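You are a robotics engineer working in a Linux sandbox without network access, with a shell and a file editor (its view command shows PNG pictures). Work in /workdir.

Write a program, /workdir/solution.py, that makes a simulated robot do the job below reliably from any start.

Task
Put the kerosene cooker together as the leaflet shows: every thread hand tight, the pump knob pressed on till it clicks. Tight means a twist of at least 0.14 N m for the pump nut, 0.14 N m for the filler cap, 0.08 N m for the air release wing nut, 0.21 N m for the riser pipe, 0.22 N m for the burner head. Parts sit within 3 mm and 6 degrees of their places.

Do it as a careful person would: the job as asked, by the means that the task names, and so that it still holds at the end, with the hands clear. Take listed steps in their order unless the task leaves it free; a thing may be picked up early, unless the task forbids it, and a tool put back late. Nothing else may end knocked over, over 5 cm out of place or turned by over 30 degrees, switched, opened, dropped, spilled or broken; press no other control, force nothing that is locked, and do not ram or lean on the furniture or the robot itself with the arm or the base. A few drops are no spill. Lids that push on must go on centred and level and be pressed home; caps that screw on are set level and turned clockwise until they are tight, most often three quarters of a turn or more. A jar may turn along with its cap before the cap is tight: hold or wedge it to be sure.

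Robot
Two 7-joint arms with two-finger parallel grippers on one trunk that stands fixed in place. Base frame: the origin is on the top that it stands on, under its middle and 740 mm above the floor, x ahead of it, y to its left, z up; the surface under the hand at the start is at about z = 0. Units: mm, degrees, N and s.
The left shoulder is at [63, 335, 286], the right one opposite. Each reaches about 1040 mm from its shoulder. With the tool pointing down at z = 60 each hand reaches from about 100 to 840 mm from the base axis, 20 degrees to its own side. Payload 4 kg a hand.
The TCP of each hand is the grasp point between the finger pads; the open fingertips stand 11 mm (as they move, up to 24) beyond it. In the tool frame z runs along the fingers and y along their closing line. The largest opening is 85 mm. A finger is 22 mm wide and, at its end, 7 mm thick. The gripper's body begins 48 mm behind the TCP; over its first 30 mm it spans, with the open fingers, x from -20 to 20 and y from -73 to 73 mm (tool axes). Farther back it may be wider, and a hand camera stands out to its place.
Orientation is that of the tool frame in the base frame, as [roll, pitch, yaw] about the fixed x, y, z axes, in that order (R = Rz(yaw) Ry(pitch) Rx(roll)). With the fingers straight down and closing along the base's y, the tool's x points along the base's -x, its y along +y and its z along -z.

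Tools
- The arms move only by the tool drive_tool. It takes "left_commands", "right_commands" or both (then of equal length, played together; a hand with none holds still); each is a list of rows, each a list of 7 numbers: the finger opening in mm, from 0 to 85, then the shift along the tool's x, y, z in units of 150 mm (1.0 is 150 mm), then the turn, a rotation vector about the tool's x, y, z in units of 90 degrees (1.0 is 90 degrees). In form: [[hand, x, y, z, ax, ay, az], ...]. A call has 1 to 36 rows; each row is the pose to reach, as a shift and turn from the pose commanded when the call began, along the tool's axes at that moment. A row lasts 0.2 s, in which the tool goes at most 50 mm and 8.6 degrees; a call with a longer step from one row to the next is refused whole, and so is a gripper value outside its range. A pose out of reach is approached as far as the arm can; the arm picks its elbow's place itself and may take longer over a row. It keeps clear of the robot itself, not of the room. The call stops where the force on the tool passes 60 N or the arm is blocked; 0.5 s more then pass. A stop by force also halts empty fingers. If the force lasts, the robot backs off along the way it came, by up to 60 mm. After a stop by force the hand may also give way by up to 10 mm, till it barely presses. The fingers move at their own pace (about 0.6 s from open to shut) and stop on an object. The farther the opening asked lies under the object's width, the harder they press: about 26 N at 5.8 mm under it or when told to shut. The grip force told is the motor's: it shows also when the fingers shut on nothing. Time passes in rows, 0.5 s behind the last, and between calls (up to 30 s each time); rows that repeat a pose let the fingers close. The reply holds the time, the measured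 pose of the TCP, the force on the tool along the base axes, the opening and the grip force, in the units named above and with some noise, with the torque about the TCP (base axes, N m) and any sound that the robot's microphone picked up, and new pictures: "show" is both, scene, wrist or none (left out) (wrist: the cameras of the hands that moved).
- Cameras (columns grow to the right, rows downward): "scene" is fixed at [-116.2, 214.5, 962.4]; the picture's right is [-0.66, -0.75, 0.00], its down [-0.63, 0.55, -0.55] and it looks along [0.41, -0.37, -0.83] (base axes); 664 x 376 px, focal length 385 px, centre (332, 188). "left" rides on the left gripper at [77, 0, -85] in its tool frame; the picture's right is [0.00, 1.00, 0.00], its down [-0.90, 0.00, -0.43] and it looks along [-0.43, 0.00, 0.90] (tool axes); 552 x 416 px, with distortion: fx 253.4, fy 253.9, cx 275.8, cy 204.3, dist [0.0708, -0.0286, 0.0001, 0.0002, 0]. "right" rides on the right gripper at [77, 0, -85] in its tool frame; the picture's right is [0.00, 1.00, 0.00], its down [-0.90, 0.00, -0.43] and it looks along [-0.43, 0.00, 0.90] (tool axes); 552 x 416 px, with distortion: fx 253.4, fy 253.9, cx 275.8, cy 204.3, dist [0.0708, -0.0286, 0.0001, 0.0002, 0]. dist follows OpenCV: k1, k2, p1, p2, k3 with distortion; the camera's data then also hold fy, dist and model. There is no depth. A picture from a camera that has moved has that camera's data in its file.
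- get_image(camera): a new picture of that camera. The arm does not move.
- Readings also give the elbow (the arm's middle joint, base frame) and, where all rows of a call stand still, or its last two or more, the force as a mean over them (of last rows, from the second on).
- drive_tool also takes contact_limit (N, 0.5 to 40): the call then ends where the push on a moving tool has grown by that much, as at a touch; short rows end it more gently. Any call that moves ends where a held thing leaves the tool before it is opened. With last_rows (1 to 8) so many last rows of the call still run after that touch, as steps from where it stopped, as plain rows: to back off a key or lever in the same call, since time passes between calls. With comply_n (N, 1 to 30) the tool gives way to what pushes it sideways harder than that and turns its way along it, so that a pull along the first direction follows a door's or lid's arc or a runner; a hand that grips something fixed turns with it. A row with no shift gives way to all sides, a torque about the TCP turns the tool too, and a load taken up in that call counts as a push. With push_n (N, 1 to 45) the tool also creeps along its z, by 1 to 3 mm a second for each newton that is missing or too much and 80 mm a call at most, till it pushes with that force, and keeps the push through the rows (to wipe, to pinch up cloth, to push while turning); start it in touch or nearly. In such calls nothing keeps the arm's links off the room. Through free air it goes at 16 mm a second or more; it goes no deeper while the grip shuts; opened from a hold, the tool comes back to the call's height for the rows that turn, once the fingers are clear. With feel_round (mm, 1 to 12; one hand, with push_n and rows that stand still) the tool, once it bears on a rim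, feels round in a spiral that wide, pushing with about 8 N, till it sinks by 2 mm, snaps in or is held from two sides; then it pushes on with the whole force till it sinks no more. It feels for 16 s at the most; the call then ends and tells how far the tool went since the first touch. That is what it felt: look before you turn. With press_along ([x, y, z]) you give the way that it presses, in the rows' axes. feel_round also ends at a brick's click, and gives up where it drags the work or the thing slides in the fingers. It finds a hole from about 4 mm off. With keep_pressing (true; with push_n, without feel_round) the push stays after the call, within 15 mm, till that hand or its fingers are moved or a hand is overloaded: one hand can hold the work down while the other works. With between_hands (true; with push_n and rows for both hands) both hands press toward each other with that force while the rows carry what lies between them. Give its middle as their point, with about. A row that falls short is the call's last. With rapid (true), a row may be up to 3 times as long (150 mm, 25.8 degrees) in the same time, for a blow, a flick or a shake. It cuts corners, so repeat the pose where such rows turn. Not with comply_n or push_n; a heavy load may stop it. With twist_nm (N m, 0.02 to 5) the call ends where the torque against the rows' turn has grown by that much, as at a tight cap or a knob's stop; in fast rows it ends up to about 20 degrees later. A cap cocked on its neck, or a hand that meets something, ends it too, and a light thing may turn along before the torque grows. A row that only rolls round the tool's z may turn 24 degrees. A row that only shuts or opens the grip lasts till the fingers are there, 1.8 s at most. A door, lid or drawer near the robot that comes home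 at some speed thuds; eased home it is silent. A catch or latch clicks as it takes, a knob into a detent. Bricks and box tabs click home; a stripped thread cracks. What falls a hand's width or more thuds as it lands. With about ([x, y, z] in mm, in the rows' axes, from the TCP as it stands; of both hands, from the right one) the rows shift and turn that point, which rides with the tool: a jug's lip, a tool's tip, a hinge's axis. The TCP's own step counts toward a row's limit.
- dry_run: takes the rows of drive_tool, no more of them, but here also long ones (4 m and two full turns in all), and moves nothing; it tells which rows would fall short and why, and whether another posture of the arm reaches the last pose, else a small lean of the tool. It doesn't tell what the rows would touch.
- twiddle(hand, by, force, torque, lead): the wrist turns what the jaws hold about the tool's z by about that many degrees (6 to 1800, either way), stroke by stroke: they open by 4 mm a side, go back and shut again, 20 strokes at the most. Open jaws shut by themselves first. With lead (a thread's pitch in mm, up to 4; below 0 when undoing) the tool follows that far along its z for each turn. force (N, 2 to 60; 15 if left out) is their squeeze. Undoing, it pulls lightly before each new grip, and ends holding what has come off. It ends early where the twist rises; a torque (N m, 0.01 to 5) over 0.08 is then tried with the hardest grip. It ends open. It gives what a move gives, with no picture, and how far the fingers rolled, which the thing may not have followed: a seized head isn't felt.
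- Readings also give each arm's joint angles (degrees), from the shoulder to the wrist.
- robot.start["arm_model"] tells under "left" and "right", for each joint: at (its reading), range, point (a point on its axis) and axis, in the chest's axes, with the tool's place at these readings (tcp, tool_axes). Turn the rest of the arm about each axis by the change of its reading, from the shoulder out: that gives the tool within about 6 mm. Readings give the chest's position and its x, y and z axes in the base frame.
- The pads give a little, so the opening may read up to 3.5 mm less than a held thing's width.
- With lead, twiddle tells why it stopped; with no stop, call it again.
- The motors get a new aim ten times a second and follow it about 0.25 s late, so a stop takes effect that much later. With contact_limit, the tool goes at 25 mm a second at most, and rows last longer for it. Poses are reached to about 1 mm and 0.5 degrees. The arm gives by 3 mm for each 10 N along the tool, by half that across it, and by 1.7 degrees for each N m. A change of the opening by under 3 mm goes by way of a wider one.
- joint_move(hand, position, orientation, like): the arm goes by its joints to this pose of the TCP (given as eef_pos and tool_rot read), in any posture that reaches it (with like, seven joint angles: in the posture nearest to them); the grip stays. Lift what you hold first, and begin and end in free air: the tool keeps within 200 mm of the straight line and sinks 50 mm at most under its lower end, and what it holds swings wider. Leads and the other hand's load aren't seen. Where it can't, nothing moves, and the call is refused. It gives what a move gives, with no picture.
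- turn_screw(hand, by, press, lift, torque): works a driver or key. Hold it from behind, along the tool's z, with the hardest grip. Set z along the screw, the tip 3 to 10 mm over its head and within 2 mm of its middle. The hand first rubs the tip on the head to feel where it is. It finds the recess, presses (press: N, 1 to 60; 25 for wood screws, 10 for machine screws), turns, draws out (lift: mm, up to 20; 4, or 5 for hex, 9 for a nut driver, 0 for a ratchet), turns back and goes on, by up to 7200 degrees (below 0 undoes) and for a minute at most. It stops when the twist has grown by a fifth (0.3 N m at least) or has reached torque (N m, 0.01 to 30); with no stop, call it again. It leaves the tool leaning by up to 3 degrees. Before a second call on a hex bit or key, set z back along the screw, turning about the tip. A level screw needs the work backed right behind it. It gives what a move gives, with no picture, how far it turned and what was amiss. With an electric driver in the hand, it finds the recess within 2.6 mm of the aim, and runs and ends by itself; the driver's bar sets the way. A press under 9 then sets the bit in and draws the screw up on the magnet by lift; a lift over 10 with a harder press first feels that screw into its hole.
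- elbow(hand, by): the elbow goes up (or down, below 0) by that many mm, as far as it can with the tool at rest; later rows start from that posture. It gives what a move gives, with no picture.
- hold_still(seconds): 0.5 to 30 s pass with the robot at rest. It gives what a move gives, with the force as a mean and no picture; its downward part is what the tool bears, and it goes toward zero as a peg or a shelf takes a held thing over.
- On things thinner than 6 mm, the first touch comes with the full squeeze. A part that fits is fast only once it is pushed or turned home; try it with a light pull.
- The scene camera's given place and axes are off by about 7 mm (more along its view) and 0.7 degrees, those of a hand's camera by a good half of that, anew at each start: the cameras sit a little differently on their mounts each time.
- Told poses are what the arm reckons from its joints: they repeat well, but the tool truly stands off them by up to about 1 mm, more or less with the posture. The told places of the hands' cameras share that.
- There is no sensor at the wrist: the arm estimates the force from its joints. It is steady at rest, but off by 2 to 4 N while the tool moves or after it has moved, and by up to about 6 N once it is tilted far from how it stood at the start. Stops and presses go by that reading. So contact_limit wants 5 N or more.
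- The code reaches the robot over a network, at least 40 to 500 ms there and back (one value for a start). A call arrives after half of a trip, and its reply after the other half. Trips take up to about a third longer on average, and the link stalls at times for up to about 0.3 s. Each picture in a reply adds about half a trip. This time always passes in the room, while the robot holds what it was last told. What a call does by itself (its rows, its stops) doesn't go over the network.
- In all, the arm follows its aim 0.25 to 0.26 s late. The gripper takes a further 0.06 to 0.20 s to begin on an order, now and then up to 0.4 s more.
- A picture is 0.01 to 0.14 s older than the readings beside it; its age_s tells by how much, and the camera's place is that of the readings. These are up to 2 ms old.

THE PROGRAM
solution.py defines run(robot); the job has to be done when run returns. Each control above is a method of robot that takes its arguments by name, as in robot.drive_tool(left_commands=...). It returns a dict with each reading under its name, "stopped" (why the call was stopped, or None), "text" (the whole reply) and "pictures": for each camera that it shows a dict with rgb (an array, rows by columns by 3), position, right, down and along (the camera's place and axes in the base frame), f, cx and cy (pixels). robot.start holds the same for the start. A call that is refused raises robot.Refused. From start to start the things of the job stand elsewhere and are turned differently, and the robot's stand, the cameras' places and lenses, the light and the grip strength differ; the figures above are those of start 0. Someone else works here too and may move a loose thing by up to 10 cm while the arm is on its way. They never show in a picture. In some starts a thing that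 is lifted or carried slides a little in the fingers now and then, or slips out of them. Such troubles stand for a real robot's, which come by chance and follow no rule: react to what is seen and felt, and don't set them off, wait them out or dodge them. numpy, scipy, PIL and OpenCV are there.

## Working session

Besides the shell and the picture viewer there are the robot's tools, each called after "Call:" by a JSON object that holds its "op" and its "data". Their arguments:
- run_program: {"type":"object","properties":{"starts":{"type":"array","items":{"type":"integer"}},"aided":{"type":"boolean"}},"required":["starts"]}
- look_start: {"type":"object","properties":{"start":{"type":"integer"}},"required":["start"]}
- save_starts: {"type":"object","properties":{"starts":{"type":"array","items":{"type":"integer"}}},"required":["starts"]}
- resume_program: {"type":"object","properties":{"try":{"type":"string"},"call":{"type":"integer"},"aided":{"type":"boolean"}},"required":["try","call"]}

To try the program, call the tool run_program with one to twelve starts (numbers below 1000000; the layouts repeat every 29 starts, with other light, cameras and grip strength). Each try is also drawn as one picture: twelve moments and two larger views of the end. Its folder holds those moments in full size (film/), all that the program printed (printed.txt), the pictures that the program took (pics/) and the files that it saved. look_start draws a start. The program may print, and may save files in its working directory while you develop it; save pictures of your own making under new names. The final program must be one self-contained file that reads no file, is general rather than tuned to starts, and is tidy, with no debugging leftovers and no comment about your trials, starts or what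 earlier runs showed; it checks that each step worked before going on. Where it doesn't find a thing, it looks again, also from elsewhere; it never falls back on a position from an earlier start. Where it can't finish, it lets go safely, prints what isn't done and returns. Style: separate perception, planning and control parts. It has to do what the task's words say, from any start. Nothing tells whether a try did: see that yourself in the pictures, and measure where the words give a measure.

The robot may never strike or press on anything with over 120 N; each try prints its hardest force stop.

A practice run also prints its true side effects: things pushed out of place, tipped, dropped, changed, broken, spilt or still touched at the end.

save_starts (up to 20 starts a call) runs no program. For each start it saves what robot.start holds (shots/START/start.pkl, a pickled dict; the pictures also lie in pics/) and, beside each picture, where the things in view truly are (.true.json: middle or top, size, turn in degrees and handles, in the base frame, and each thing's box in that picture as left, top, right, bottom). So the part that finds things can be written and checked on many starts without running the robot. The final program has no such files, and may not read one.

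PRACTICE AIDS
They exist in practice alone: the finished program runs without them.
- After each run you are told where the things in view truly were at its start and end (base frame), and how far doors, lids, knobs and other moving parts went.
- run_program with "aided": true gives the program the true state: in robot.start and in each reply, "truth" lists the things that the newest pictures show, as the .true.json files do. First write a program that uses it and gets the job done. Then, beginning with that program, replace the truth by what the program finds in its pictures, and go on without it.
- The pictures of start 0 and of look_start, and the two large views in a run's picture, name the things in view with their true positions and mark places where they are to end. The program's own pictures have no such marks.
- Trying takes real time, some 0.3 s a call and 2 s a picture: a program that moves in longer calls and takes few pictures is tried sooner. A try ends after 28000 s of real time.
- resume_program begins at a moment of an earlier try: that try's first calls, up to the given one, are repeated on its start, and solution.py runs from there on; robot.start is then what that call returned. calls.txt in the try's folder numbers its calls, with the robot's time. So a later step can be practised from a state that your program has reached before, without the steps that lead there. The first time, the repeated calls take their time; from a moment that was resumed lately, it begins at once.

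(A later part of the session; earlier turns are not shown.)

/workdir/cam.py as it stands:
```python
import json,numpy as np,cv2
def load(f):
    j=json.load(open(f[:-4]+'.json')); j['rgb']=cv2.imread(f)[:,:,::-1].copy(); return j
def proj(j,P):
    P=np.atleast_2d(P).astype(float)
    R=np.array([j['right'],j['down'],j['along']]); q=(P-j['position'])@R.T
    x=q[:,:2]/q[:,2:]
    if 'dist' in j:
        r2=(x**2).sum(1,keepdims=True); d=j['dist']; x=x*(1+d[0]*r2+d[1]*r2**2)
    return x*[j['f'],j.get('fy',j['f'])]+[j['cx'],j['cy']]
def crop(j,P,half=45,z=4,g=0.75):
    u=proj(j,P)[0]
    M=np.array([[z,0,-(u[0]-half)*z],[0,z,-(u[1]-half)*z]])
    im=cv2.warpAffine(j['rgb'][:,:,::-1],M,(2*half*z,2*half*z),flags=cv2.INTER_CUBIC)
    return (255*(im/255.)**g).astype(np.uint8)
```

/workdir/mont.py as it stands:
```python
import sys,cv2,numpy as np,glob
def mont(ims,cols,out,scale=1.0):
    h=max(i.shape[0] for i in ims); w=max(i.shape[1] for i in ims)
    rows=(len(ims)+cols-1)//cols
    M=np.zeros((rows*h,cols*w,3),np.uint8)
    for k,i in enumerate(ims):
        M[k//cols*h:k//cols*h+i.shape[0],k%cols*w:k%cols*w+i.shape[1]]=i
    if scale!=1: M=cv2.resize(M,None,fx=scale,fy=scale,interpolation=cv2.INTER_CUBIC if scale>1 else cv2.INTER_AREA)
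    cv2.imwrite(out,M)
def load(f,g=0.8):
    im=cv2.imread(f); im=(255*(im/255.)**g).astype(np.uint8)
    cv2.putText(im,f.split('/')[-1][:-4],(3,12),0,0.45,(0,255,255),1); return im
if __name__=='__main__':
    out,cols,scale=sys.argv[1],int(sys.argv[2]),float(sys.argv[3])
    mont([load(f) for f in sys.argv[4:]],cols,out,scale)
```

```bash
cd /workdir && cut -c1-210 runs/006_start20/printed.txt | grep -v "^stopped" | head -48; python3 mont.py tmp/a.png 5 0.7 $(ls runs/006_start20/pics/*left.png | sed -n 2,30p)
```

```text
1.0
3.5 [420.0, 150.4, 299.5] [103.1, -89.8, -13.0] 85.1 0.1 [-1.5, -0.6, 1.7] [-40.8, 47.0, -29.7, 118.6, -64.3, 77.3, 154.7] None
priming dish {'name': 'priming dish', 'centre': [379.0, -308.0, 15.0], 'size': [52.0, 52.0, 13.0], 'yaw': -29.0, 'tilt': 0, 'foot_top_z': [8.0, 21.0]}
8.5 [379.5, -307.6, 35.2] [179.7, 0.2, -179.9] 73.2 2.4 [-0.7, 1.0, 4.8] [-37.6, 51.2, -61.9, 128.8, 69.6, 46.9, 106.9] None
10.7 [379.3, -308.3, 33.0] [179.9, -0.3, -179.9] 0.0 19.3 [1.3, 1.4, -0.8] [-37.3, 51.7, -61.6, 128.4, 69.3, 47.3, 107.3] None
17.8 [416.5, -139.2, 328.2] [-179.9, -0.1, -94.6] 0.0 19.8 [0.0, 0.6, -0.7] [-11.0, 62.0, -119.1, 86.2, 60.4, 117.5, 175.5] None
23.2 [425.2, -119.2, 241.3] [-117.5, -89.1, -152.1] 85.1 0.2 [-2.0, -3.6, -0.8] [-22.9, 103.6, -92.5, 116.1, -62.0, -8.9, 164.2] stopped in row 1 (left hand): the arm was blocked (upper arm on something outside
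MID priming dish [np.float64(420.0), np.float64(-130.0), np.float64(310.19811856575535)]
27.7 [437.5, -97.8, 230.0] [-8.0, -62.9, 99.1] 85.1 0.1 [-0.6, -4.8, 3.0] [-24.2, 122.1, -84.6, 104.4, -38.4, 25.3, 162.5] stopped in row 2 (left hand): the arm was blocked (upper arm on something outside); the
MID priming dish [np.float64(420.0), np.float64(-130.0), np.float64(310.19811856575535)]
outer burner cap {'name': 'outer burner cap', 'centre': [290.0, -424.0, 15.0], 'size': [42.0, 42.0, 29.0], 'yaw': -101.0, 'tilt': 0, 'foot_top_z': [0.0, 29.0]}
45.5 [289.4, -425.1, 41.4] [-179.7, -0.2, -179.7] 61.9 0.0 [0.6, 1.1, -0.9] [-70.5, 74.1, -91.3, 140.8, 78.7, 78.9, 110.9] None
47.3 [289.4, -425.2, 41.4] [-179.8, -0.2, -179.7] 41.2 23.7 [-0.7, 0.9, 1.8] [-70.6, 74.1, -91.3, 140.8, 78.7, 78.9, 111.1] None
54.3 [413.4, -142.3, 329.9] [180.0, 0.2, -94.2] 41.2 23.9 [-0.2, 1.0, 0.2] [-11.7, 62.0, -119.8, 86.8, 59.9, 117.4, 175.5] None
58.2 [420.4, -130.0, 226.5] [-9.3, -90.0, 99.3] 85.1 0.0 [-0.8, -2.2, -0.4] [-21.6, 103.0, -88.3, 115.5, -34.5, -5.4, 137.2] None
MID outer burner cap [np.float64(420.0), np.float64(-130.0), np.float64(303.48541670622114)]
63.4 [427.5, -103.7, 218.0] [-6.4, -66.7, 96.2] 85.1 0.1 [0.1, -2.3, 2.2] [-24.6, 122.1, -84.8, 106.1, -34.0, 20.9, 156.8] stopped in row 2 (left hand): the arm was blocked (upper arm on something outside); the
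MID outer burner cap [np.float64(420.0), np.float64(-130.0), np.float64(303.48541670622114)]
pump nut {'name': 'pump nut', 'centre': [441.0, -186.0, 16.0], 'size': [32.0, 32.0, 15.0], 'yaw': -28.0, 'tilt': 0, 'foot_top_z': [8.0, 23.0]}
80.6 [441.5, -185.5, 39.5] [179.8, -0.1, 179.8] 52.4 0.1 [0.2, 0.8, -0.2] [-20.3, 62.4, -70.1, 111.9, 69.0, 62.9, 98.2] None
82.3 [441.5, -186.0, 39.7] [179.9, -0.1, 179.9] 31.5 23.7 [1.0, 1.8, 2.8] [-20.5, 62.9, -70.7, 112.0, 69.5, 63.6, 97.9] None
89.3 [420.1, -132.0, 328.7] [-179.9, 0.0, -95.0] 31.5 23.9 [-0.1, 0.0, -0.2] [-10.0, 61.9, -118.5, 85.0, 61.0, 117.4, 175.5] None
92.7 [419.7, -130.4, 229.7] [-20.2, -89.7, 110.2] 85.1 0.0 [-0.6, -1.6, 1.5] [-21.5, 103.0, -88.6, 115.6, -34.5, -5.5, 137.1] None
MID pump nut [np.float64(420.0), np.float64(-130.0), np.float64(306.2686082555006)]
97.0 [433.9, -92.6, 221.4] [-11.7, -68.5, 102.3] 85.1 0.1 [0.3, -3.3, 1.7] [-26.8, 122.1, -86.9, 107.6, -24.4, 17.5, 148.0] stopped in row 2 (left hand): the arm was blocked (upper arm on something outside); th
MID pump nut [np.float64(420.0), np.float64(-130.0), np.float64(306.2686082555006)]
pump knob {'name': 'pump knob', 'centre': [377.0, -426.0, 13.0], 'size': [26.0, 26.0, 25.0], 'yaw': -27.0, 'tilt': 0, 'foot_top_z': [0.0, 25.0]}
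115.6 [376.9, -425.7, 40.6] [179.7, 0.0, -179.8] 46.4 0.0 [-0.4, 0.8, -0.3] [-63.8, 69.1, -82.3, 126.1, 76.8, 71.7, 121.5] None
117.3 [377.2, -426.0, 40.6] [179.8, -0.1, -179.7] 26.0 23.8 [0.6, 0.8, 0.8] [-63.8, 69.5, -82.8, 126.0, 76.9, 72.3, 121.3] None
124.5 [416.2, -144.1, 327.7] [-179.6, 0.0, -94.9] 26.0 24.3 [-0.4, -0.5, -1.2] [-12.0, 61.8, -119.1, 86.9, 60.1, 117.1, 175.5] None
129.0 [420.6, -129.6, 224.4] [-73.4, -90.0, 163.5] 85.1 0.1 [-1.5, -1.7, 1.4] [-21.7, 102.4, -87.3, 115.5, -25.7, -4.8, 128.0] None
MID pump knob [np.float64(420.0), np.float64(-130.0), np.float64(301.7627001881164)]
134.0 [437.3, -93.7, 218.7] [-10.5, -68.9, 101.3] 85.1 0.1 [-1.2, -7.8, 1.7] [-26.6, 122.1, -87.0, 107.1, -23.7, 17.5, 146.8] stopped in row 2 (left hand): the arm was blocked (upper arm on something outside); 
MID pump knob [np.float64(420.0), np.float64(-130.0), np.float64(301.7627001881164)]
filler cap {'name': 'filler cap', 'centre': [478.0, -112.0, 17.0], 'size': [35.0, 35.0, 17.0], 'yaw': -4.0, 'tilt': 0, 'foot_top_z': [8.0, 25.0]}
152.4 [478.1, -112.6, 41.7] [179.8, 0.1, -180.0] 55.7 0.0 [-1.0, 0.1, -0.6] [-9.8, 65.8, -70.0, 99.5, 67.8, 67.7, 98.9] None
154.2 [478.1, -112.6, 41.7] [179.8, 0.1, -180.0] 34.8 23.9 [-1.3, 0.2, -1.0] [-9.8, 65.8, -70.0, 99.5, 67.8, 67.7, 98.9] None
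161.2 [421.5, -129.2, 329.1] [180.0, 0.2, -95.1] 34.8 23.5 [-0.2, -0.6, -1.1] [-9.6, 62.1, -118.5, 84.6, 61.3, 117.4, 175.5] None
165.7 [419.5, -129.7, 228.6] [4.4, -90.0, 85.5] 85.1 0.1 [-1.2, -2.5, -0.5] [-21.6, 103.0, -88.9, 115.6, -40.6, -5.8, 143.1] None
MID filler cap [np.float64(420.0), np.float64(-130.0), np.float64(305.5837691788301)]
170.9 [430.6, -102.4, 219.0] [-8.6, -66.6, 99.0] 85.1 0.1 [-0.1, -4.1, 1.5] [-24.8, 122.1, -85.1, 106.0, -34.0, 20.7, 157.7] stopped in row 2 (left hand): the arm was blocked (upper arm on something outside); t
MID filler cap [np.float64(420.0), np.float64(-130.0), np.float64(305.5837691788301)]
burner head {'name': 'burner head', 'centre': [467.0, -260.0, 34.0], 'size': [50.0, 50.0, 52.0], 'yaw': -84.0, 'tilt': 0, 'foot_top_z': [8.0, 60.0]}
187.7 [467.7, -259.6, 73.9] [-179.6, 0.1, 180.0] 70.5 0.1 [0.6, 0.6, -1.0] [-32.5, 62.7, -77.3, 109.5, 67.4, 70.6, 110.0] None
189.9 [467.8, -260.2, 76.1] [-179.4, 0.1, -180.0] 18.8 24.0 [0.0, -1.0, 4.5] [-32.5, 62.5, -77.4, 109.5, 67.1, 70.9, 110.1] None
196.9 [421.3, -137.5, 329.1] [-180.0, 0.3, -95.6] 18.8 23.5 [-0.1, -0.4, -2.7] [-11.1, 62.0, -118.8, 85.3, 60.8, 117.2, 175.5] None
201.2 [420.3, -129.6, 213.5] [-66.4, -89.9, 156.3] 85.1 0.0 [-2.8, -1.7, 1.5] [-21.9, 104.5, -87.2, 115.0, -34.8, -4.6, 139.4] None
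MID burner head [np.float64(420.0), np.float64(-130.0), np.float64(290.31382064435303)]
```

View /workdir/tmp/a.png

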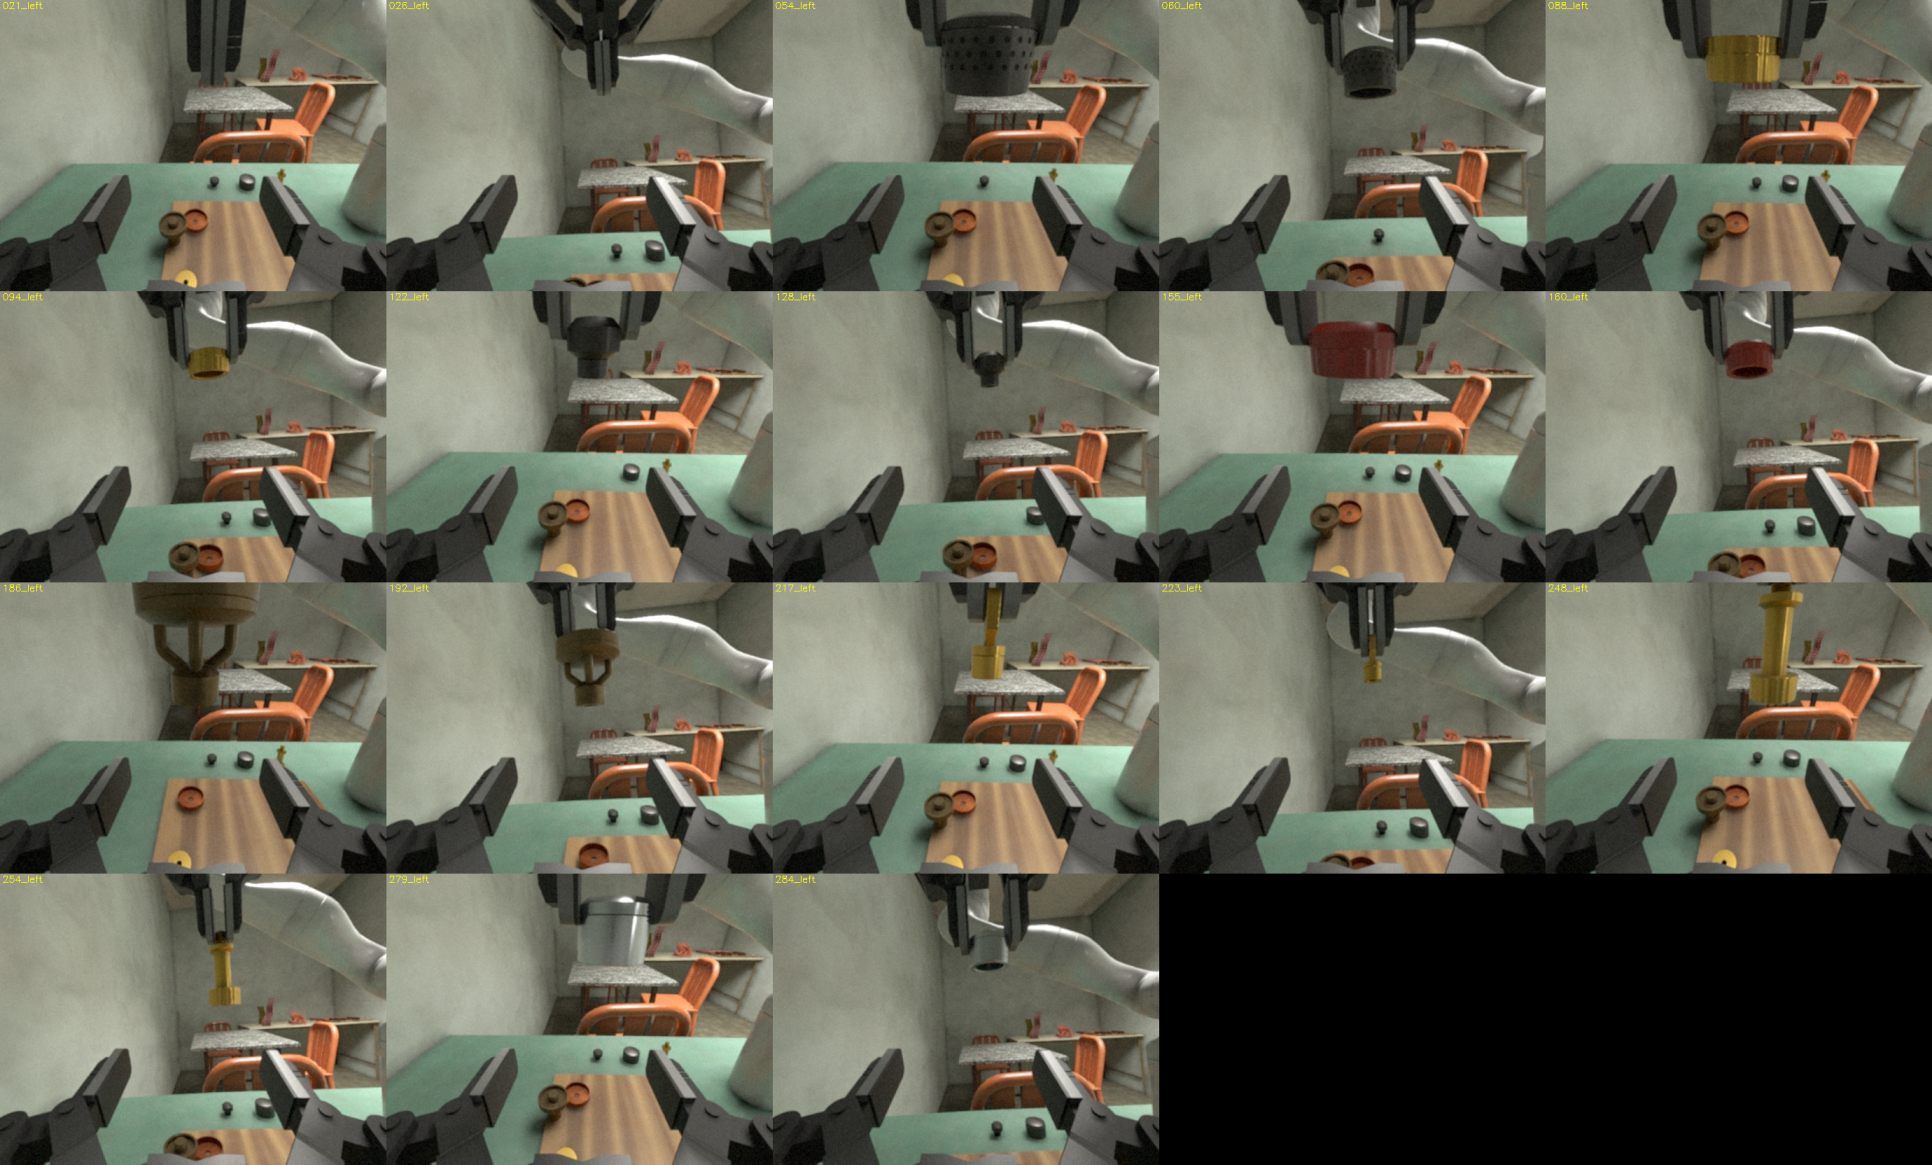

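```bash
cd /workdir && cat >> cam.py <<'E'
def rect(j,c,ex,ey,hx,hy,s=10,g=0.6,grid=5):
    xs=(np.arange(int(2*hx*s))/s-hx); ys=(np.arange(int(2*hy*s))/s-hy)
    X,Y=np.meshgrid(xs,ys)
    P=np.array(c,float)+X[...,None]*np.array(ex,float)-Y[...,None]*np.array(ey,float)
    u=proj(j,P.reshape(-1,3)).reshape(*X.shape,2).astype(np.float32)
    im=cv2.remap(j['rgb'][:,:,::-1].copy(),u[...,0],u[...,1],cv2.INTER_CUBIC)
    im=(255*(im/255.)**g).astype(np.uint8)
    if grid:
        for x in np.arange(-(hx//grid)*grid,hx,grid):
            for y in np.arange(-(hy//grid)*grid,hy,grid):
                cv2.circle(im,(int((x+hx)*s),int((y+hy)*s)),1,(255,0,255) if (x%10==0 and y%10==0) else (255,255,0),-1)
    return im
E
python3 -c "
from cam import *; from mont import mont; import glob
ims=[]
for n,c in [('054',(413.4,-142.3,303)),('088',(420,-132,306)),('122',(416.2,-144,302)),('155',(421.5,-129,305)),('186',(421.3,-137.5,290)),('217',(420,-135,300)),('248',(420,-137,290)),('279',(409.5,-126.6,303))]:
    j=load(f'runs/006_start20/pics/{n}_left.png')
    ims.append(rect(j,c,(-1,0,0),(0,0,1),30,35,8))
mont(ims,4,'tmp/a.png')
"; grep -A3 "^air\|^riser" runs/006_start20/printed.txt | cut -c1-200
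```

```text
air release wing nut {'name': 'air release wing nut', 'centre': [221.0, -19.0, 14.0], 'size': [26.0, 13.0, 28.0], 'yaw': -18.0, 'tilt': 0, 'foot_top_z': [0.0, 28.0]}
224.2 [221.8, -19.3, 44.8] [180.0, -0.6, 162.4] 22.8 0.0 [0.4, 0.4, -0.4] [26.2, 45.3, -52.2, 122.8, 57.0, 41.2, 44.8] None
226.0 [221.8, -19.3, 44.7] [-180.0, -0.6, 161.9] 4.0 21.0 [0.3, 0.4, -0.7] [26.2, 45.2, -52.1, 122.8, 56.9, 41.1, 44.4] None
233.6 [413.5, -125.3, 329.5] [-179.9, 0.1, -93.2] 4.0 20.4 [-0.2, -0.3, 0.0] [-8.9, 61.9, -118.9, 85.4, 60.8, 117.5, 175.7] None
--
riser pipe {'name': 'riser pipe', 'centre': [213.0, -412.0, 32.0], 'size': [28.0, 27.0, 63.0], 'yaw': -160.0, 'tilt': 0, 'foot_top_z': [0.0, 63.0]}
261.8 [217.5, -414.8, 78.6] [-179.9, -12.0, 152.3] 28.9 0.1 [-0.1, -0.2, -0.2] [-78.5, 68.0, -95.1, 140.1, 59.6, 77.3, 94.6] None
263.6 [217.5, -414.8, 78.5] [-179.8, -12.0, 152.3] 9.1 23.7 [1.0, 0.3, -0.7] [-78.4, 68.1, -95.1, 140.1, 59.6, 77.3, 94.6] None
270.9 [403.5, -152.4, 328.4] [-179.6, -12.0, -99.7] 9.1 23.7 [0.1, 0.3, -0.9] [-8.0, 53.2, -103.9, 82.9, 53.1, 117.4, 175.6] None
```

View /workdir/tmp/a.png

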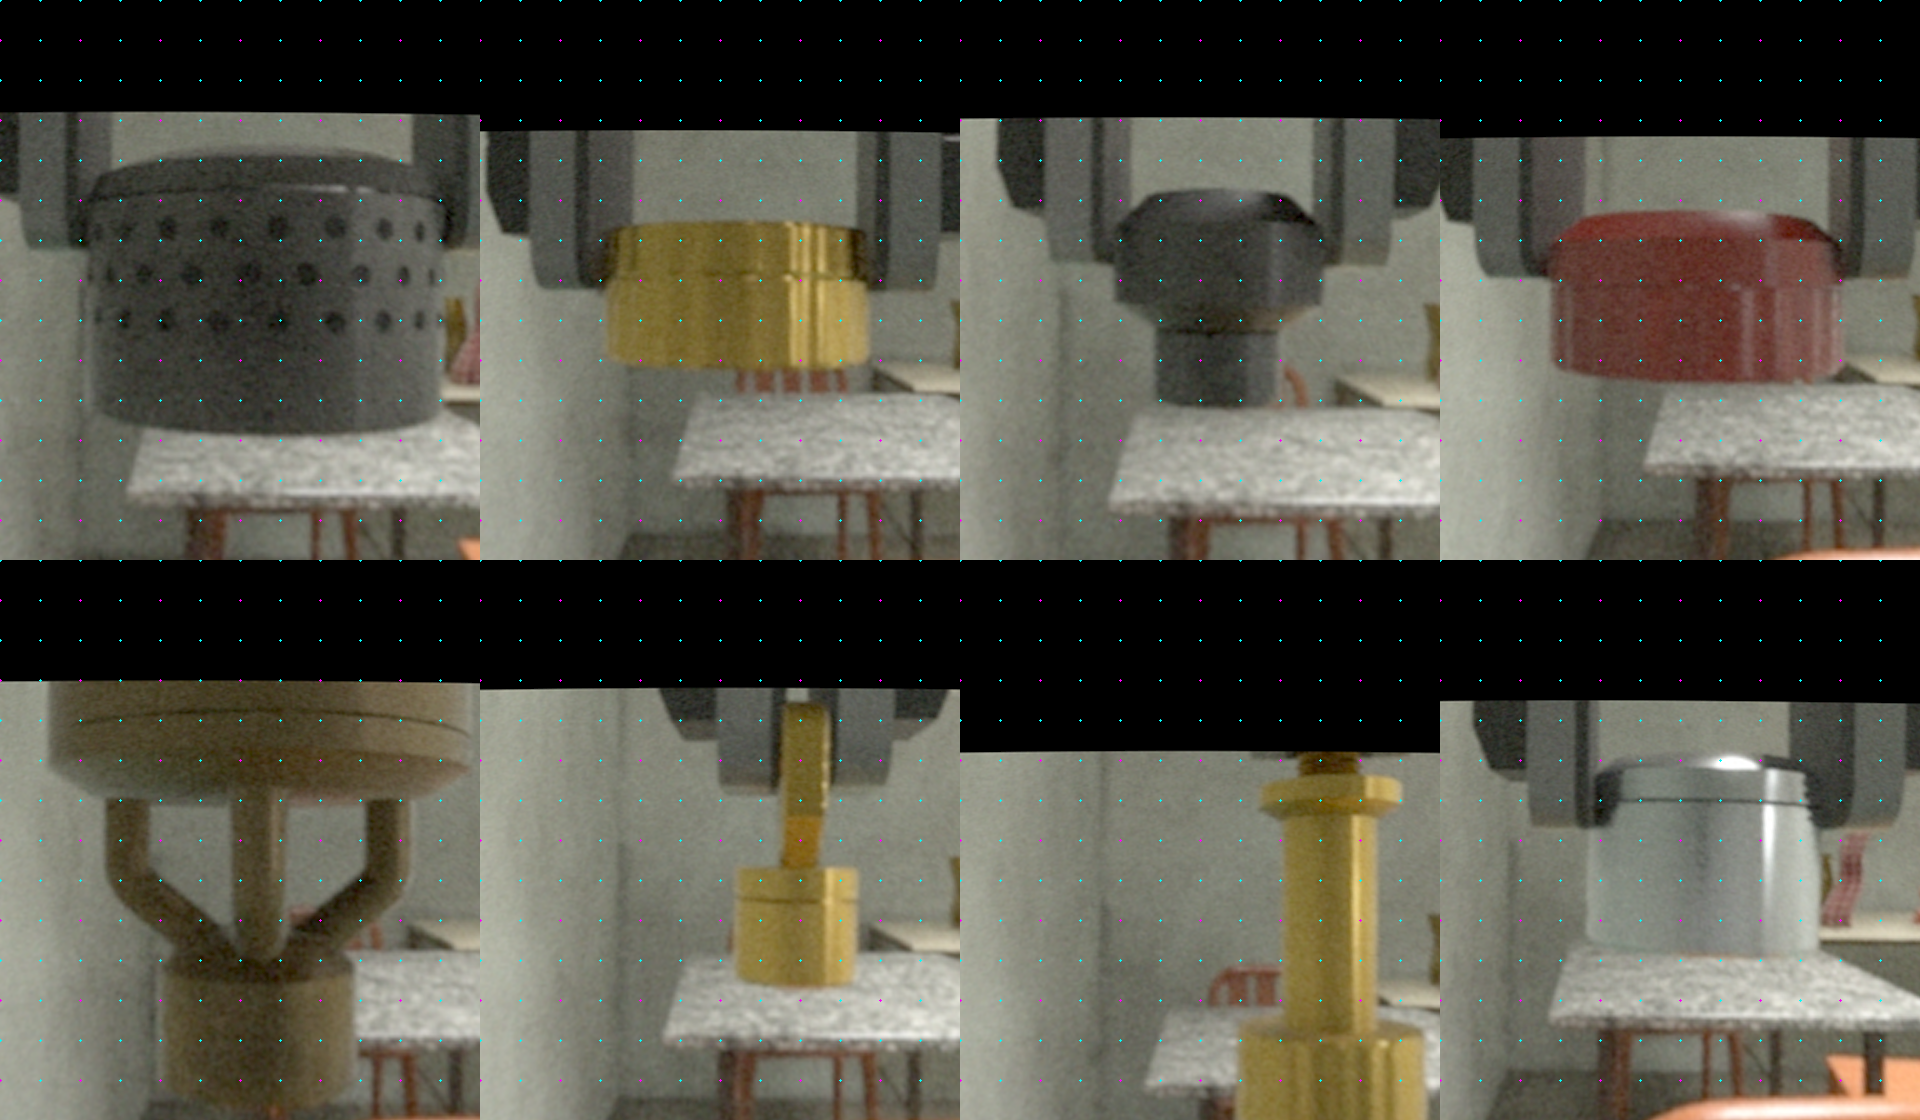

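```bash
cd /workdir && python3 -c "
from cam import *; from mont import mont; import glob
ims=[]
j=load('runs/005_start17/pics/015_left.png'); ims.append(rect(j,(321,0,80),(0,1,0),(0,0,1),100,45,9,0.8))
j=load('runs/005_start17/pics/061_left.png'); ims.append(rect(j,(321,0,60),(1,0,0),(0,0,1),100,65,9,0.8))
mont(ims,1,'tmp/a.png')
cv2.imwrite('tmp/b.png',np.hstack([cv2.resize(cv2.imread('runs/005_start17/pics/010_left.png')[20:160,130:450],None,fx=4,fy=4,interpolation=cv2.INTER_CUBIC),cv2.resize(cv2.imread('runs/005_start17/pics/061_left.png')[140:280,0:140],None,fx=4,fy=4,interpolation=cv2.INTER_CUBIC)]))
"
```

```text
(no output)
```

View /workdir/tmp/b.png

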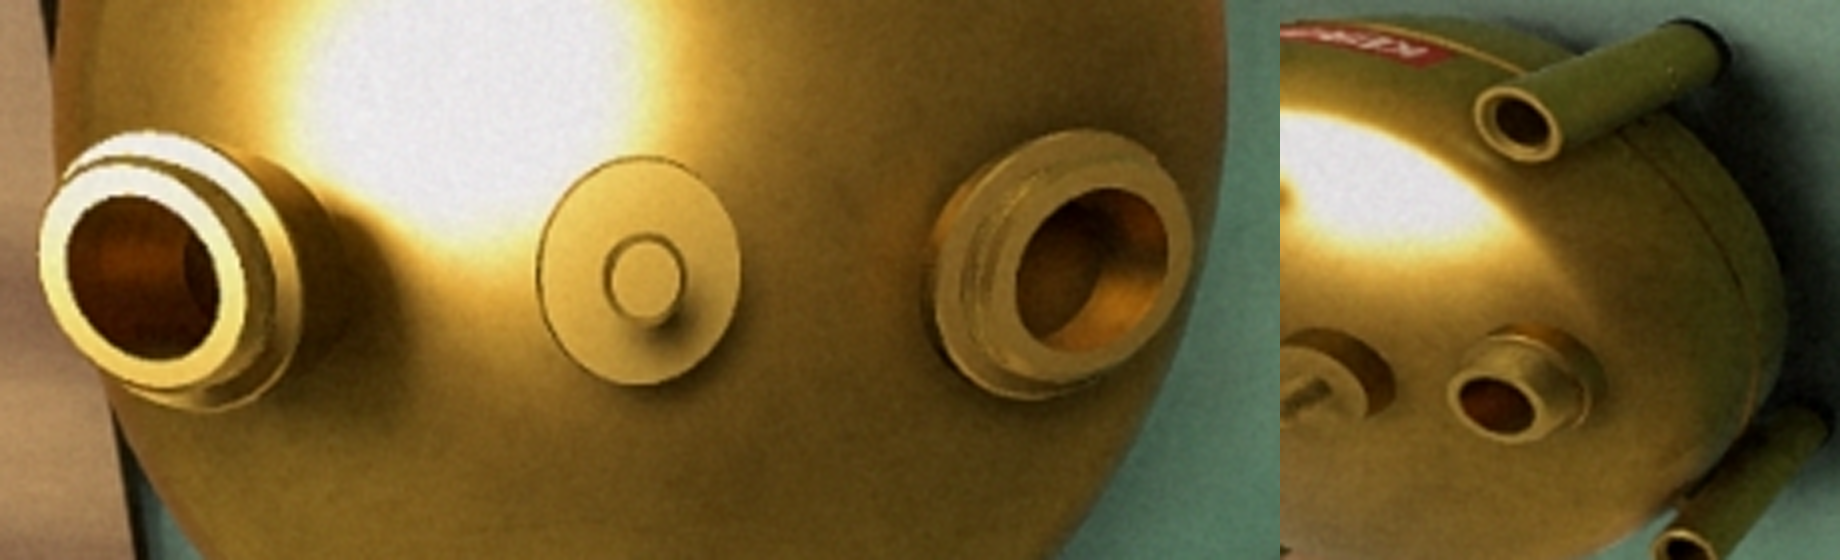

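```bash
cd /workdir && cat > src/a_head.py <<'E'
"""Assemble the kerosene cooker of the leaflet with a two-armed robot."""
import itertools
import math
from dataclasses import dataclass, field

import cv2
import numpy as np
from scipy import ndimage
from scipy.spatial import ConvexHull
from scipy.spatial.transform import Rotation

# =============================================================================
# Geometry (mm and degrees; a pose is a 4 x 4 matrix)
# =============================================================================

X, Y, Z = np.eye(3)


def unit(v):
    v = np.asarray(v, float)
    return v / np.maximum(np.linalg.norm(v, axis=-1, keepdims=True), 1e-9)


def pose_of(position=(0, 0, 0), axes=np.eye(3)):
    pose = np.eye(4)
    pose[:3, :3], pose[:3, 3] = axes, position
    return pose


def shift(x=0.0, y=0.0, z=0.0):
    return pose_of((x, y, z))


def turn(axis, degrees=1.0):
    return pose_of(axes=Rotation.from_rotvec(np.multiply(axis, math.radians(degrees))).as_matrix())


def inverse(pose):
    return pose_of(-pose[:3, :3].T @ pose[:3, 3], pose[:3, :3].T)


def carry(pose, points):
    return np.asarray(points, float) @ pose[:3, :3].T + pose[:3, 3]


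def nudge(six):
    """The pose for a shift and a rotation vector."""
    return shift(*six[:3]) @ turn(six[3:])


def rotation_vector(pose):
    return Rotation.from_matrix(pose[:3, :3]).as_rotvec(degrees=True)


def angle_between(a, b):
    return math.degrees(math.acos(np.clip(unit(a) @ unit(b), -1, 1)))


def tilt_of(pose):
    return angle_between(pose[:3, 2], Z)


def heading(v):
    return math.degrees(math.atan2(v[1], v[0]))


def bearing(degrees):
    return np.array([math.cos(math.radians(degrees)), math.sin(math.radians(degrees)), 0.0])


def wrapped(degrees, period=360.0):
    return (degrees + period / 2) % period - period / 2


def flat_distance(a, b):
    return math.hypot(a[0] - b[0], a[1] - b[1])


E
cat > src/b_shapes.py <<'E'
class Lathe:
    """A solid of revolution about an upright axis; its outline (radius, height) runs anticlockwise."""

    def __init__(self, outline, at=(0, 0)):
        self.at = np.array([*at, 0.0])
        self.a = np.array(outline, float)
        self.b = np.roll(self.a, -1, axis=0)
        self.normal = unit((self.b - self.a)[:, ::-1] * [1, -1])
        self.faces = np.flatnonzero(self.a[:, 0] + self.b[:, 0] > 0)

    def _points(self, radius, angle, height):
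        return np.stack(np.broadcast_arrays(radius * np.cos(angle), radius * np.sin(angle), height), -1)

    def edges(self, eye, spacing):
        """Points, tangents and outward directions of the creases and outlines that may show from the eye."""
        eye = eye - self.at
        away, facing = max(math.hypot(eye[0], eye[1]), 1e-6), math.atan2(eye[1], eye[0])
        found = []
        for k in self.faces:
            (r, z), n, before = self.a[k], self.normal[k], self.normal[k - 1]
            if r > 0:
                count = max(8, int(2 * math.pi * r / spacing))
                angle = np.arange(count) * 2 * math.pi / count
                sight = np.c_[away * np.cos(angle - facing) - r, np.full(count, eye[2] - z)]
                front, front_before = sight @ n > 0, sight @ before > 0
                angle = angle[front | front_before if n @ before < 0.87 else front != front_before]
                out = unit(n + before)
                found.append((self._points(r, angle, z), self._points(1, angle + math.pi / 2, 0),
                              self._points(out[0], angle, out[1])))
            if n[0] > 0.05:
                cosine = (n[0] * r - n[1] * (eye[2] - z)) / (n[0] * away)
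                if abs(cosine) < 1:
                    run = self.b[k] - self.a[k]
                    count = max(1, round(math.hypot(*run) / spacing))
                    along = np.tile(self.a[k] + np.outer((np.arange(count) + 0.5) / count, run), (2, 1))
                    angle = facing + np.repeat([-1, 1], count) * math.acos(cosine)
                    found.append((self._points(along[:, 0], angle, along[:, 1]),
                                  self._points(run[0], angle, run[1]), self._points(n[0], angle, n[1])))
        points, tangents, outward = map(np.concatenate, zip(*found))
        return points + self.at, unit(tangents), outward

    def skin(self, spacing):
        """Points spread evenly over the surface, with their normals."""
        found = []
        for k in self.faces:
            run = self.b[k] - self.a[k]
            rings = max(1, round(math.hypot(*run) / spacing))
            for r, z in self.a[k] + np.outer((np.arange(rings) + 0.5) / rings, run):
                count = max(3, int(2 * math.pi * r / spacing))
                angle = np.arange(count) * 2 * math.pi / count
                found.append((self._points(r, angle, z), self._points(self.normal[k, 0], angle, self.normal[k, 1])))
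        points, normals = map(np.concatenate, zip(*found))
        return points + self.at, normals

    def hides(self, points, eye):
        """Which of the points lie behind this solid."""
        p, d = points - self.at, eye - points
        qa, qb, qc = [v[:, None] for v in ((d[:, :2] ** 2).sum(1), (p[:, :2] * d[:, :2]).sum(1), (p[:, :2] ** 2).sum(1))]
        (r0, z0), (r1, z1) = self.a[self.faces].T, self.b[self.faces].T
        pz, dz, flat = p[:, 2:], d[:, 2:], z0 == z1
        with np.errstate(all="ignore"):
            t = (z0[flat] - pz) / dz
            radius = np.sqrt(qa * t * t + 2 * qb * t + qc)
            hit = ((t > 0) & (t < 1) & ((radius - r0[flat]) * (radius - r1[flat]) <= 0)).any(1)
            r0, z0, r1, z1 = r0[~flat], z0[~flat], r1[~flat], z1[~flat]
            slope = (r1 - r0) / (z1 - z0)
            u, v = r0 + slope * (pz - z0), slope * dz
            a, b, c = qa - v * v, qb - u * v, qc - u * u
            root = np.sqrt(b * b - a * c)
            for t in ((-b - root) / a, (-b + root) / a):
                z = pz + t * dz
                hit |= ((t > 0) & (t < 1) & ((z - z0) * (z - z1) <= 0)).any(1)
        return hit


class Plate:
    """A convex outline (x, z), anticlockwise, drawn out along y from `near` to `far` and then placed."""

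    def __init__(self, outline, near, far, place=np.eye(4)):
        outline = np.array(outline, float)
        n = len(outline)
        self.corners = carry(place, [(x, y, z) for y in (near, far) for x, z in outline])
        side = unit((np.roll(outline, -1, axis=0) - outline)[:, ::-1] * [1, -1])
        self.normals = np.array([(x, 0, z) for x, z in side] + [-Y, Y]) @ place[:3, :3].T
        self.offsets = (self.normals @ self.corners.T).max(1)
        self.lines = [line for k in range(n) for line in (
            (k, (k + 1) % n, k, n), (n + k, n + (k + 1) % n, k, n + 1), (k, n + k, k, (k - 1) % n))]

    def edges(self, eye, spacing):
        front = self.normals @ eye > self.offsets
        found = []
        for i, j, f, g in self.lines:
            if front[f] != front[g] or front[f] and self.normals[f] @ self.normals[g] < 0.6:
                run = self.corners[j] - self.corners[i]
                count = max(1, round(np.linalg.norm(run) / spacing))
                found.append((self.corners[i] + np.outer((np.arange(count) + 0.5) / count, run),
                              np.tile(unit(run), (count, 1)), np.tile(unit(self.normals[f] + self.normals[g]), (count, 1))))
        return tuple(map(np.concatenate, zip(*found))) if found else (np.zeros((0, 3)),) * 3

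    def skin(self, spacing):
        found = []
        for normal, offset in zip(self.normals, self.offsets):
            corners = self.corners[self.corners @ normal > offset - 1e-6]
            u = unit(corners[1] - corners[0])
            basis = np.array([u, np.cross(normal, u)])
            low, high = (corners @ basis.T).min(0), (corners @ basis.T).max(0)
            counts = np.maximum(1, np.round((high - low) / spacing)).astype(int)
            cells = (np.array(list(np.ndindex(*counts))) + 0.5) / counts
            points = (low + cells * (high - low)) @ basis + offset * normal
            points = points[(points @ self.normals.T < self.offsets + 1e-6).all(1)]
            found.append((points, np.tile(normal, (len(points), 1))))
        return tuple(map(np.concatenate, zip(*found)))

    def hides(self, points, eye):
        rate = (eye - points) @ self.normals.T
        t = (self.offsets - points @ self.normals.T) / np.where(np.abs(rate) < 1e-9, 1e-9, rate)
        enter = np.where(rate <= -1e-9, t, 0).max(1)
        return np.maximum(enter, 0) < np.minimum(np.where(rate > -1e-9, t, 1).min(1), 1)


def rectangle(x0, x1, z0, z1):
    return [(x0, z0), (x1, z0), (x1, z1), (x0, z1)]


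def hidden(points, eye, bodies):
    """Which points lie behind any of the bodies, each given as (solids, pose)."""
    behind = np.zeros(len(points), bool)
    for solids, pose in bodies:
        back = inverse(pose)
        local, local_eye = carry(back, points), carry(back, eye)
        for solid in solids:
            behind[~behind] = solid.hides(local[~behind], local_eye)
    return behind


E
cat > src/d_view.py <<'E'
class View:
    """A picture with its camera. `mount` corrects the told pose of the camera."""

    def __init__(self, picture, mount=np.eye(4)):
        axes = Rotation.from_matrix(np.array([picture["right"], picture["down"], picture["along"]]).T).as_matrix()
        self.told = pose_of(picture["position"], axes)
        self.mount = mount
        self.focal = np.array([picture["f"], picture.get("fy", picture["f"])])
        self.centre = np.array([picture["cx"], picture["cy"]]) - 0.5
        self.radial = np.array(picture.get("dist", (0, 0)))[:2]
        self.rgb = cv2.GaussianBlur(np.asarray(picture["rgb"], np.float32), (0, 0), 0.6)
        self.open = np.zeros(self.rgb.shape[:2], np.float32)
        self.open[3:-3, 3:-3] = 1

    @property
    def pose(self):
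        return self.told @ self.mount

    @property
    def eye(self):
        return self.pose[:3, 3]

    def project(self, points, pose=None):
        local = carry(inverse(self.pose if pose is None else pose), points)
        xy = np.clip(local[..., :2] / np.maximum(local[..., 2:], 1e-3), -1.6, 1.6)
        r2 = np.minimum((xy ** 2).sum(-1, keepdims=True), 2.2)
        return xy * (1 + self.radial[0] * r2 + self.radial[1] * r2 ** 2) * self.focal + self.centre

    def rays(self, pixels):
        bent = (np.asarray(pixels, float) - self.centre) / self.focal
        xy = bent
        for _ in range(5):
            r2 = (xy ** 2).sum(-1, keepdims=True)
            xy = bent / (1 + self.radial[0] * r2 + self.radial[1] * r2 ** 2)
        return unit(np.concatenate([xy, np.ones_like(xy[..., :1])], -1)) @ self.pose[:3, :3].T

    def on_plane(self, pixels, height):
        rays = self.rays(pixels)
        return self.eye + rays * (height - self.eye[2]) / np.minimum(rays[..., 2:], -1e-3)

    def shows(self, pixels):
        return sample(self.open, pixels) > 0.99


def sample(image, pixels):
    """The image at an array of pixel positions, interpolated."""
    flat = np.asarray(pixels, np.float32).reshape(-1, 2)
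    count = len(flat)
    grid = np.zeros((count // 512 + 1, 512, 2), np.float32)
    grid.reshape(-1, 2)[:count] = flat
    values = cv2.remap(image, grid, None, cv2.INTER_LINEAR).reshape(-1, *image.shape[2:])[:count]
    return values.reshape(np.shape(pixels)[:-1] + image.shape[2:])


def contour(view, solids, pose, others=(), spacing=2.5):
    """The visible edge points of a body (in its own frame), with their pixels and normals in the picture."""
    eye = carry(inverse(pose), view.eye)
    step = spacing * np.linalg.norm(eye) / view.focal[0]
    points, tangents, outward = map(np.concatenate, zip(*(solid.edges(eye, step) for solid in solids)))
    pixels = view.project(carry(pose, points))
    keep = view.shows(pixels)
    keep[keep] = ~hidden(carry(pose, points + 0.25 * outward)[keep], view.eye, [(solids, pose), *others])
    points, pixels = points[keep], pixels[keep]
    along = unit(view.project(carry(pose, points + 0.1 * tangents[keep])) - pixels)
    return points, pixels, along[:, ::-1] * [1, -1]


def nearest_edges(view, pixels, normals, sigma):
    """For each pixel: how far along its normal the likeliest edge lies, and how clear it is (0 to 1)."""
    reach = math.ceil(2.5 * sigma) + 1
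    steps = np.arange(-reach, reach + 0.1, 0.5)
    line = pixels[:, None] + steps[:, None] * normals[:, None]
    along = (normals[:, ::-1] * [1, -1])[:, None]
    profile = sum(sample(view.rgb, line + k * along) for k in (-1, 0, 1)) / 3
    slope = np.linalg.norm(profile[:, 2:] - profile[:, :-2], axis=-1) / (profile[:, 1:-1].mean(-1) + 40)
    before, here, after = slope[:, :-2], slope[:, 1:-1], slope[:, 2:]
    clarity = here ** 2 / (here ** 2 + 0.06 ** 2) * ((here >= before) & (here > after)) * view.shows(line[:, 2:-2])
    best = np.argmax(clarity * here ** 0.25 * np.exp(-0.5 * (steps[2:-2] / sigma) ** 2), axis=1)
    pick = np.arange(len(pixels)), best
    fine = (before[pick] - after[pick]) / np.minimum(before[pick] - 2 * here[pick] + after[pick], -1e-9) / 2
    return steps[2:-2][best] + 0.5 * np.clip(fine, -0.5, 0.5), clarity[pick]


@dataclass
class Fit:
    values: np.ndarray
    support: float      # the share of the model's edges that the pictures confirm
    count: int
    spread: np.ndarray  # the standard error of each value


def fit_edges(scene, start, slack, sigmas=(3, 2, 1.2, 0.8, 0.8), spacing=2.5):
    """Adjust some values until the edges of bodies meet those in the pictures.

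    scene(values) lists (view, its mount, solids, their pose, bodies in front); slack tells how far
    each value is expected to be from its start."""
    start, slack = np.array(start, float), np.array(slack, float)
    values, info = start.copy(), np.diag(slack ** -2.0)
    miss = clarity = np.zeros(0)
    for sigma in sigmas:
        found = []
        for view, mount, solids, pose, others in scene(values):
            view.mount = mount
            points, pixels, normals = contour(view, solids, pose, others, spacing)
            offset, clear = nearest_edges(view, pixels, normals, sigma)
            found.append((points, normals, (pixels * normals).sum(1) + offset, clear))

        def misses(trial):
            return np.concatenate([
                (view.project(carry(pose, points), view.told @ mount) * normals).sum(1) - goal
                for (view, mount, _, pose, _), (points, normals, goal, _) in zip(scene(trial), found)])

        clarity, miss = np.concatenate([f[3] for f in found]), misses(values)
        jacobian = np.array([(misses(values + 0.01 * e) - miss) / 0.01 for e in np.eye(len(values))]).T
        for _ in range(4):
            weight = clarity / (1 + (miss / (0.6 * sigma)) ** 2) ** 2
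            info = jacobian.T @ (weight[:, None] * jacobian) + np.diag(slack ** -2.0)
            step = -np.linalg.solve(info, jacobian.T @ (weight * miss) + (values - start) / slack ** 2)
            values, miss = values + step, miss + jacobian @ step
    support = float(np.mean(clarity * np.exp(-0.5 * (miss / 0.8) ** 2))) if len(miss) else 0.0
    return Fit(values, support, len(miss), np.sqrt(np.diag(np.linalg.inv(info))))


E
cat > dev.py <<'E'
import glob,json,pickle,sys,time,os
from mont import mont
def L(f):
    import cv2
    j=json.load(open(f[:-4]+'.json')); j['rgb']=cv2.imread(f)[:,:,::-1].copy(); return j
def draw(view, bodies, centre=None, half=None, z=3, g=0.75, others=()):
    im=(255*(np.clip(view.rgb[:,:,::-1],0,255)/255.)**g).astype(np.uint8)
    if centre is None: u0=np.zeros(2); size=(im.shape[1]*z,im.shape[0]*z)
    else: u0=view.project(np.array(centre,float))-half; size=(2*half*z,2*half*z)
    im=cv2.warpAffine(im,np.array([[z,0,-u0[0]*z],[0,z,-u0[1]*z]],float),(int(size[0]),int(size[1])),flags=cv2.INTER_CUBIC)
    for solids,pose in bodies:
        _,px,_=contour(view,solids,pose,others)
        for p in (px-u0)*z: cv2.circle(im,(int(p[0]*16),int(p[1]*16)),12,(255,0,255),-1,cv2.LINE_AA,4)
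    return im
E
cat > t1.py <<'E'
for f in ['src/a_head.py','src/b_shapes.py','src/d_view.py','dev.py']: exec(open(f).read())
D=dict(sr=95.0,so=10,sm=8,si=6.5,sz=80, pr=52,pz=113,po=12,pi=8.5,pso=15,psz=104, fr=52,fz=97,fo=13.5,fi=10,fso=16,fsz=88, bo=14,bz=94,to=4.5,tz=104, ar=55,ao=7,az=85,ato=3,atz=93, R=80, Rz=55)
def tank(d):
    s=[Lathe([(0,8),(d['R'],8),(d['R'],d['Rz']),(d['R']-2,d['Rz']+7),(d['R']-8,d['Rz']+13),(55,76),(30,83),(0,86)])]
    for k in range(4):
        s.append(Lathe([(0,0),(d['so'],0),(d['so'],d['sz']),(d['sm'],d['sz']),(d['si'],d['sz']-2),(d['si'],20),(0,20)],d['sr']*bearing(45+90*k)[:2]))
    s.append(Lathe([(0,50),(d['pso'],50),(d['pso'],d['psz']),(d['po'],d['psz']),(d['po'],d['pz']),(d['pi'],d['pz']),(d['pi'],52),(0,52)],(d['pr'],0)))
    s.append(Lathe([(0,50),(d['fso'],50),(d['fso'],d['fsz']),(d['fo'],d['fsz']),(d['fo'],d['fz']),(d['fi'],d['fz']),(d['fi'],52),(0,52)],(-d['fr'],0)))
    s.append(Lathe([(0,50),(d['bo'],50),(d['bo'],d['bz']),(d['to'],d['bz']),(d['to'],d['tz']),(0,d['tz'])]))
    s.append(Lathe([(0,50),(d['ao'],50),(d['ao'],d['az']),(d['ato'],d['az']),(d['ato'],d['atz']),(0,d['atz'])],(0,-d['ar'])))
    return s
if __name__=='__main__':
    V=[View(L(f'runs/005_start17/pics/{n}_left.png')) for n in ['006','010','015','020','023','032']]
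    S=tank(D)
    T=lambda v: shift(v[0],v[1])@turn(Z,v[2])
    t=time.time()
    f=fit_edges(lambda v:[(w,nudge(v[3:]),S,T(v),()) for w in V],[321,0,-90,0,0,0,0,0,0],[1,1,1,4,4,4,.4,.4,.4],(6,5,4,3,2,1.5))
    print(f,time.time()-t)
    mont([draw(w,[(S,T(f.values))],(321,0,80),150,2) for w in V],3,'tmp/a.png')
E
python3 t1.py
```

```text
Fit(values=array([ 3.20668198e+02,  1.31350583e-01, -9.12906559e+01,  1.65688613e+00,
        1.02225460e-01,  1.20529794e+00,  3.34649463e-01, -1.35787940e+00,
        1.48825583e+00]), support=0.30467322028360405, count=4673, spread=array([0.06084194, 0.05280324, 0.06011248, 0.17236379, 0.15878033,
       0.0943905 , 0.03666701, 0.04267533, 0.0577197 ])) 1.2133023738861084
```

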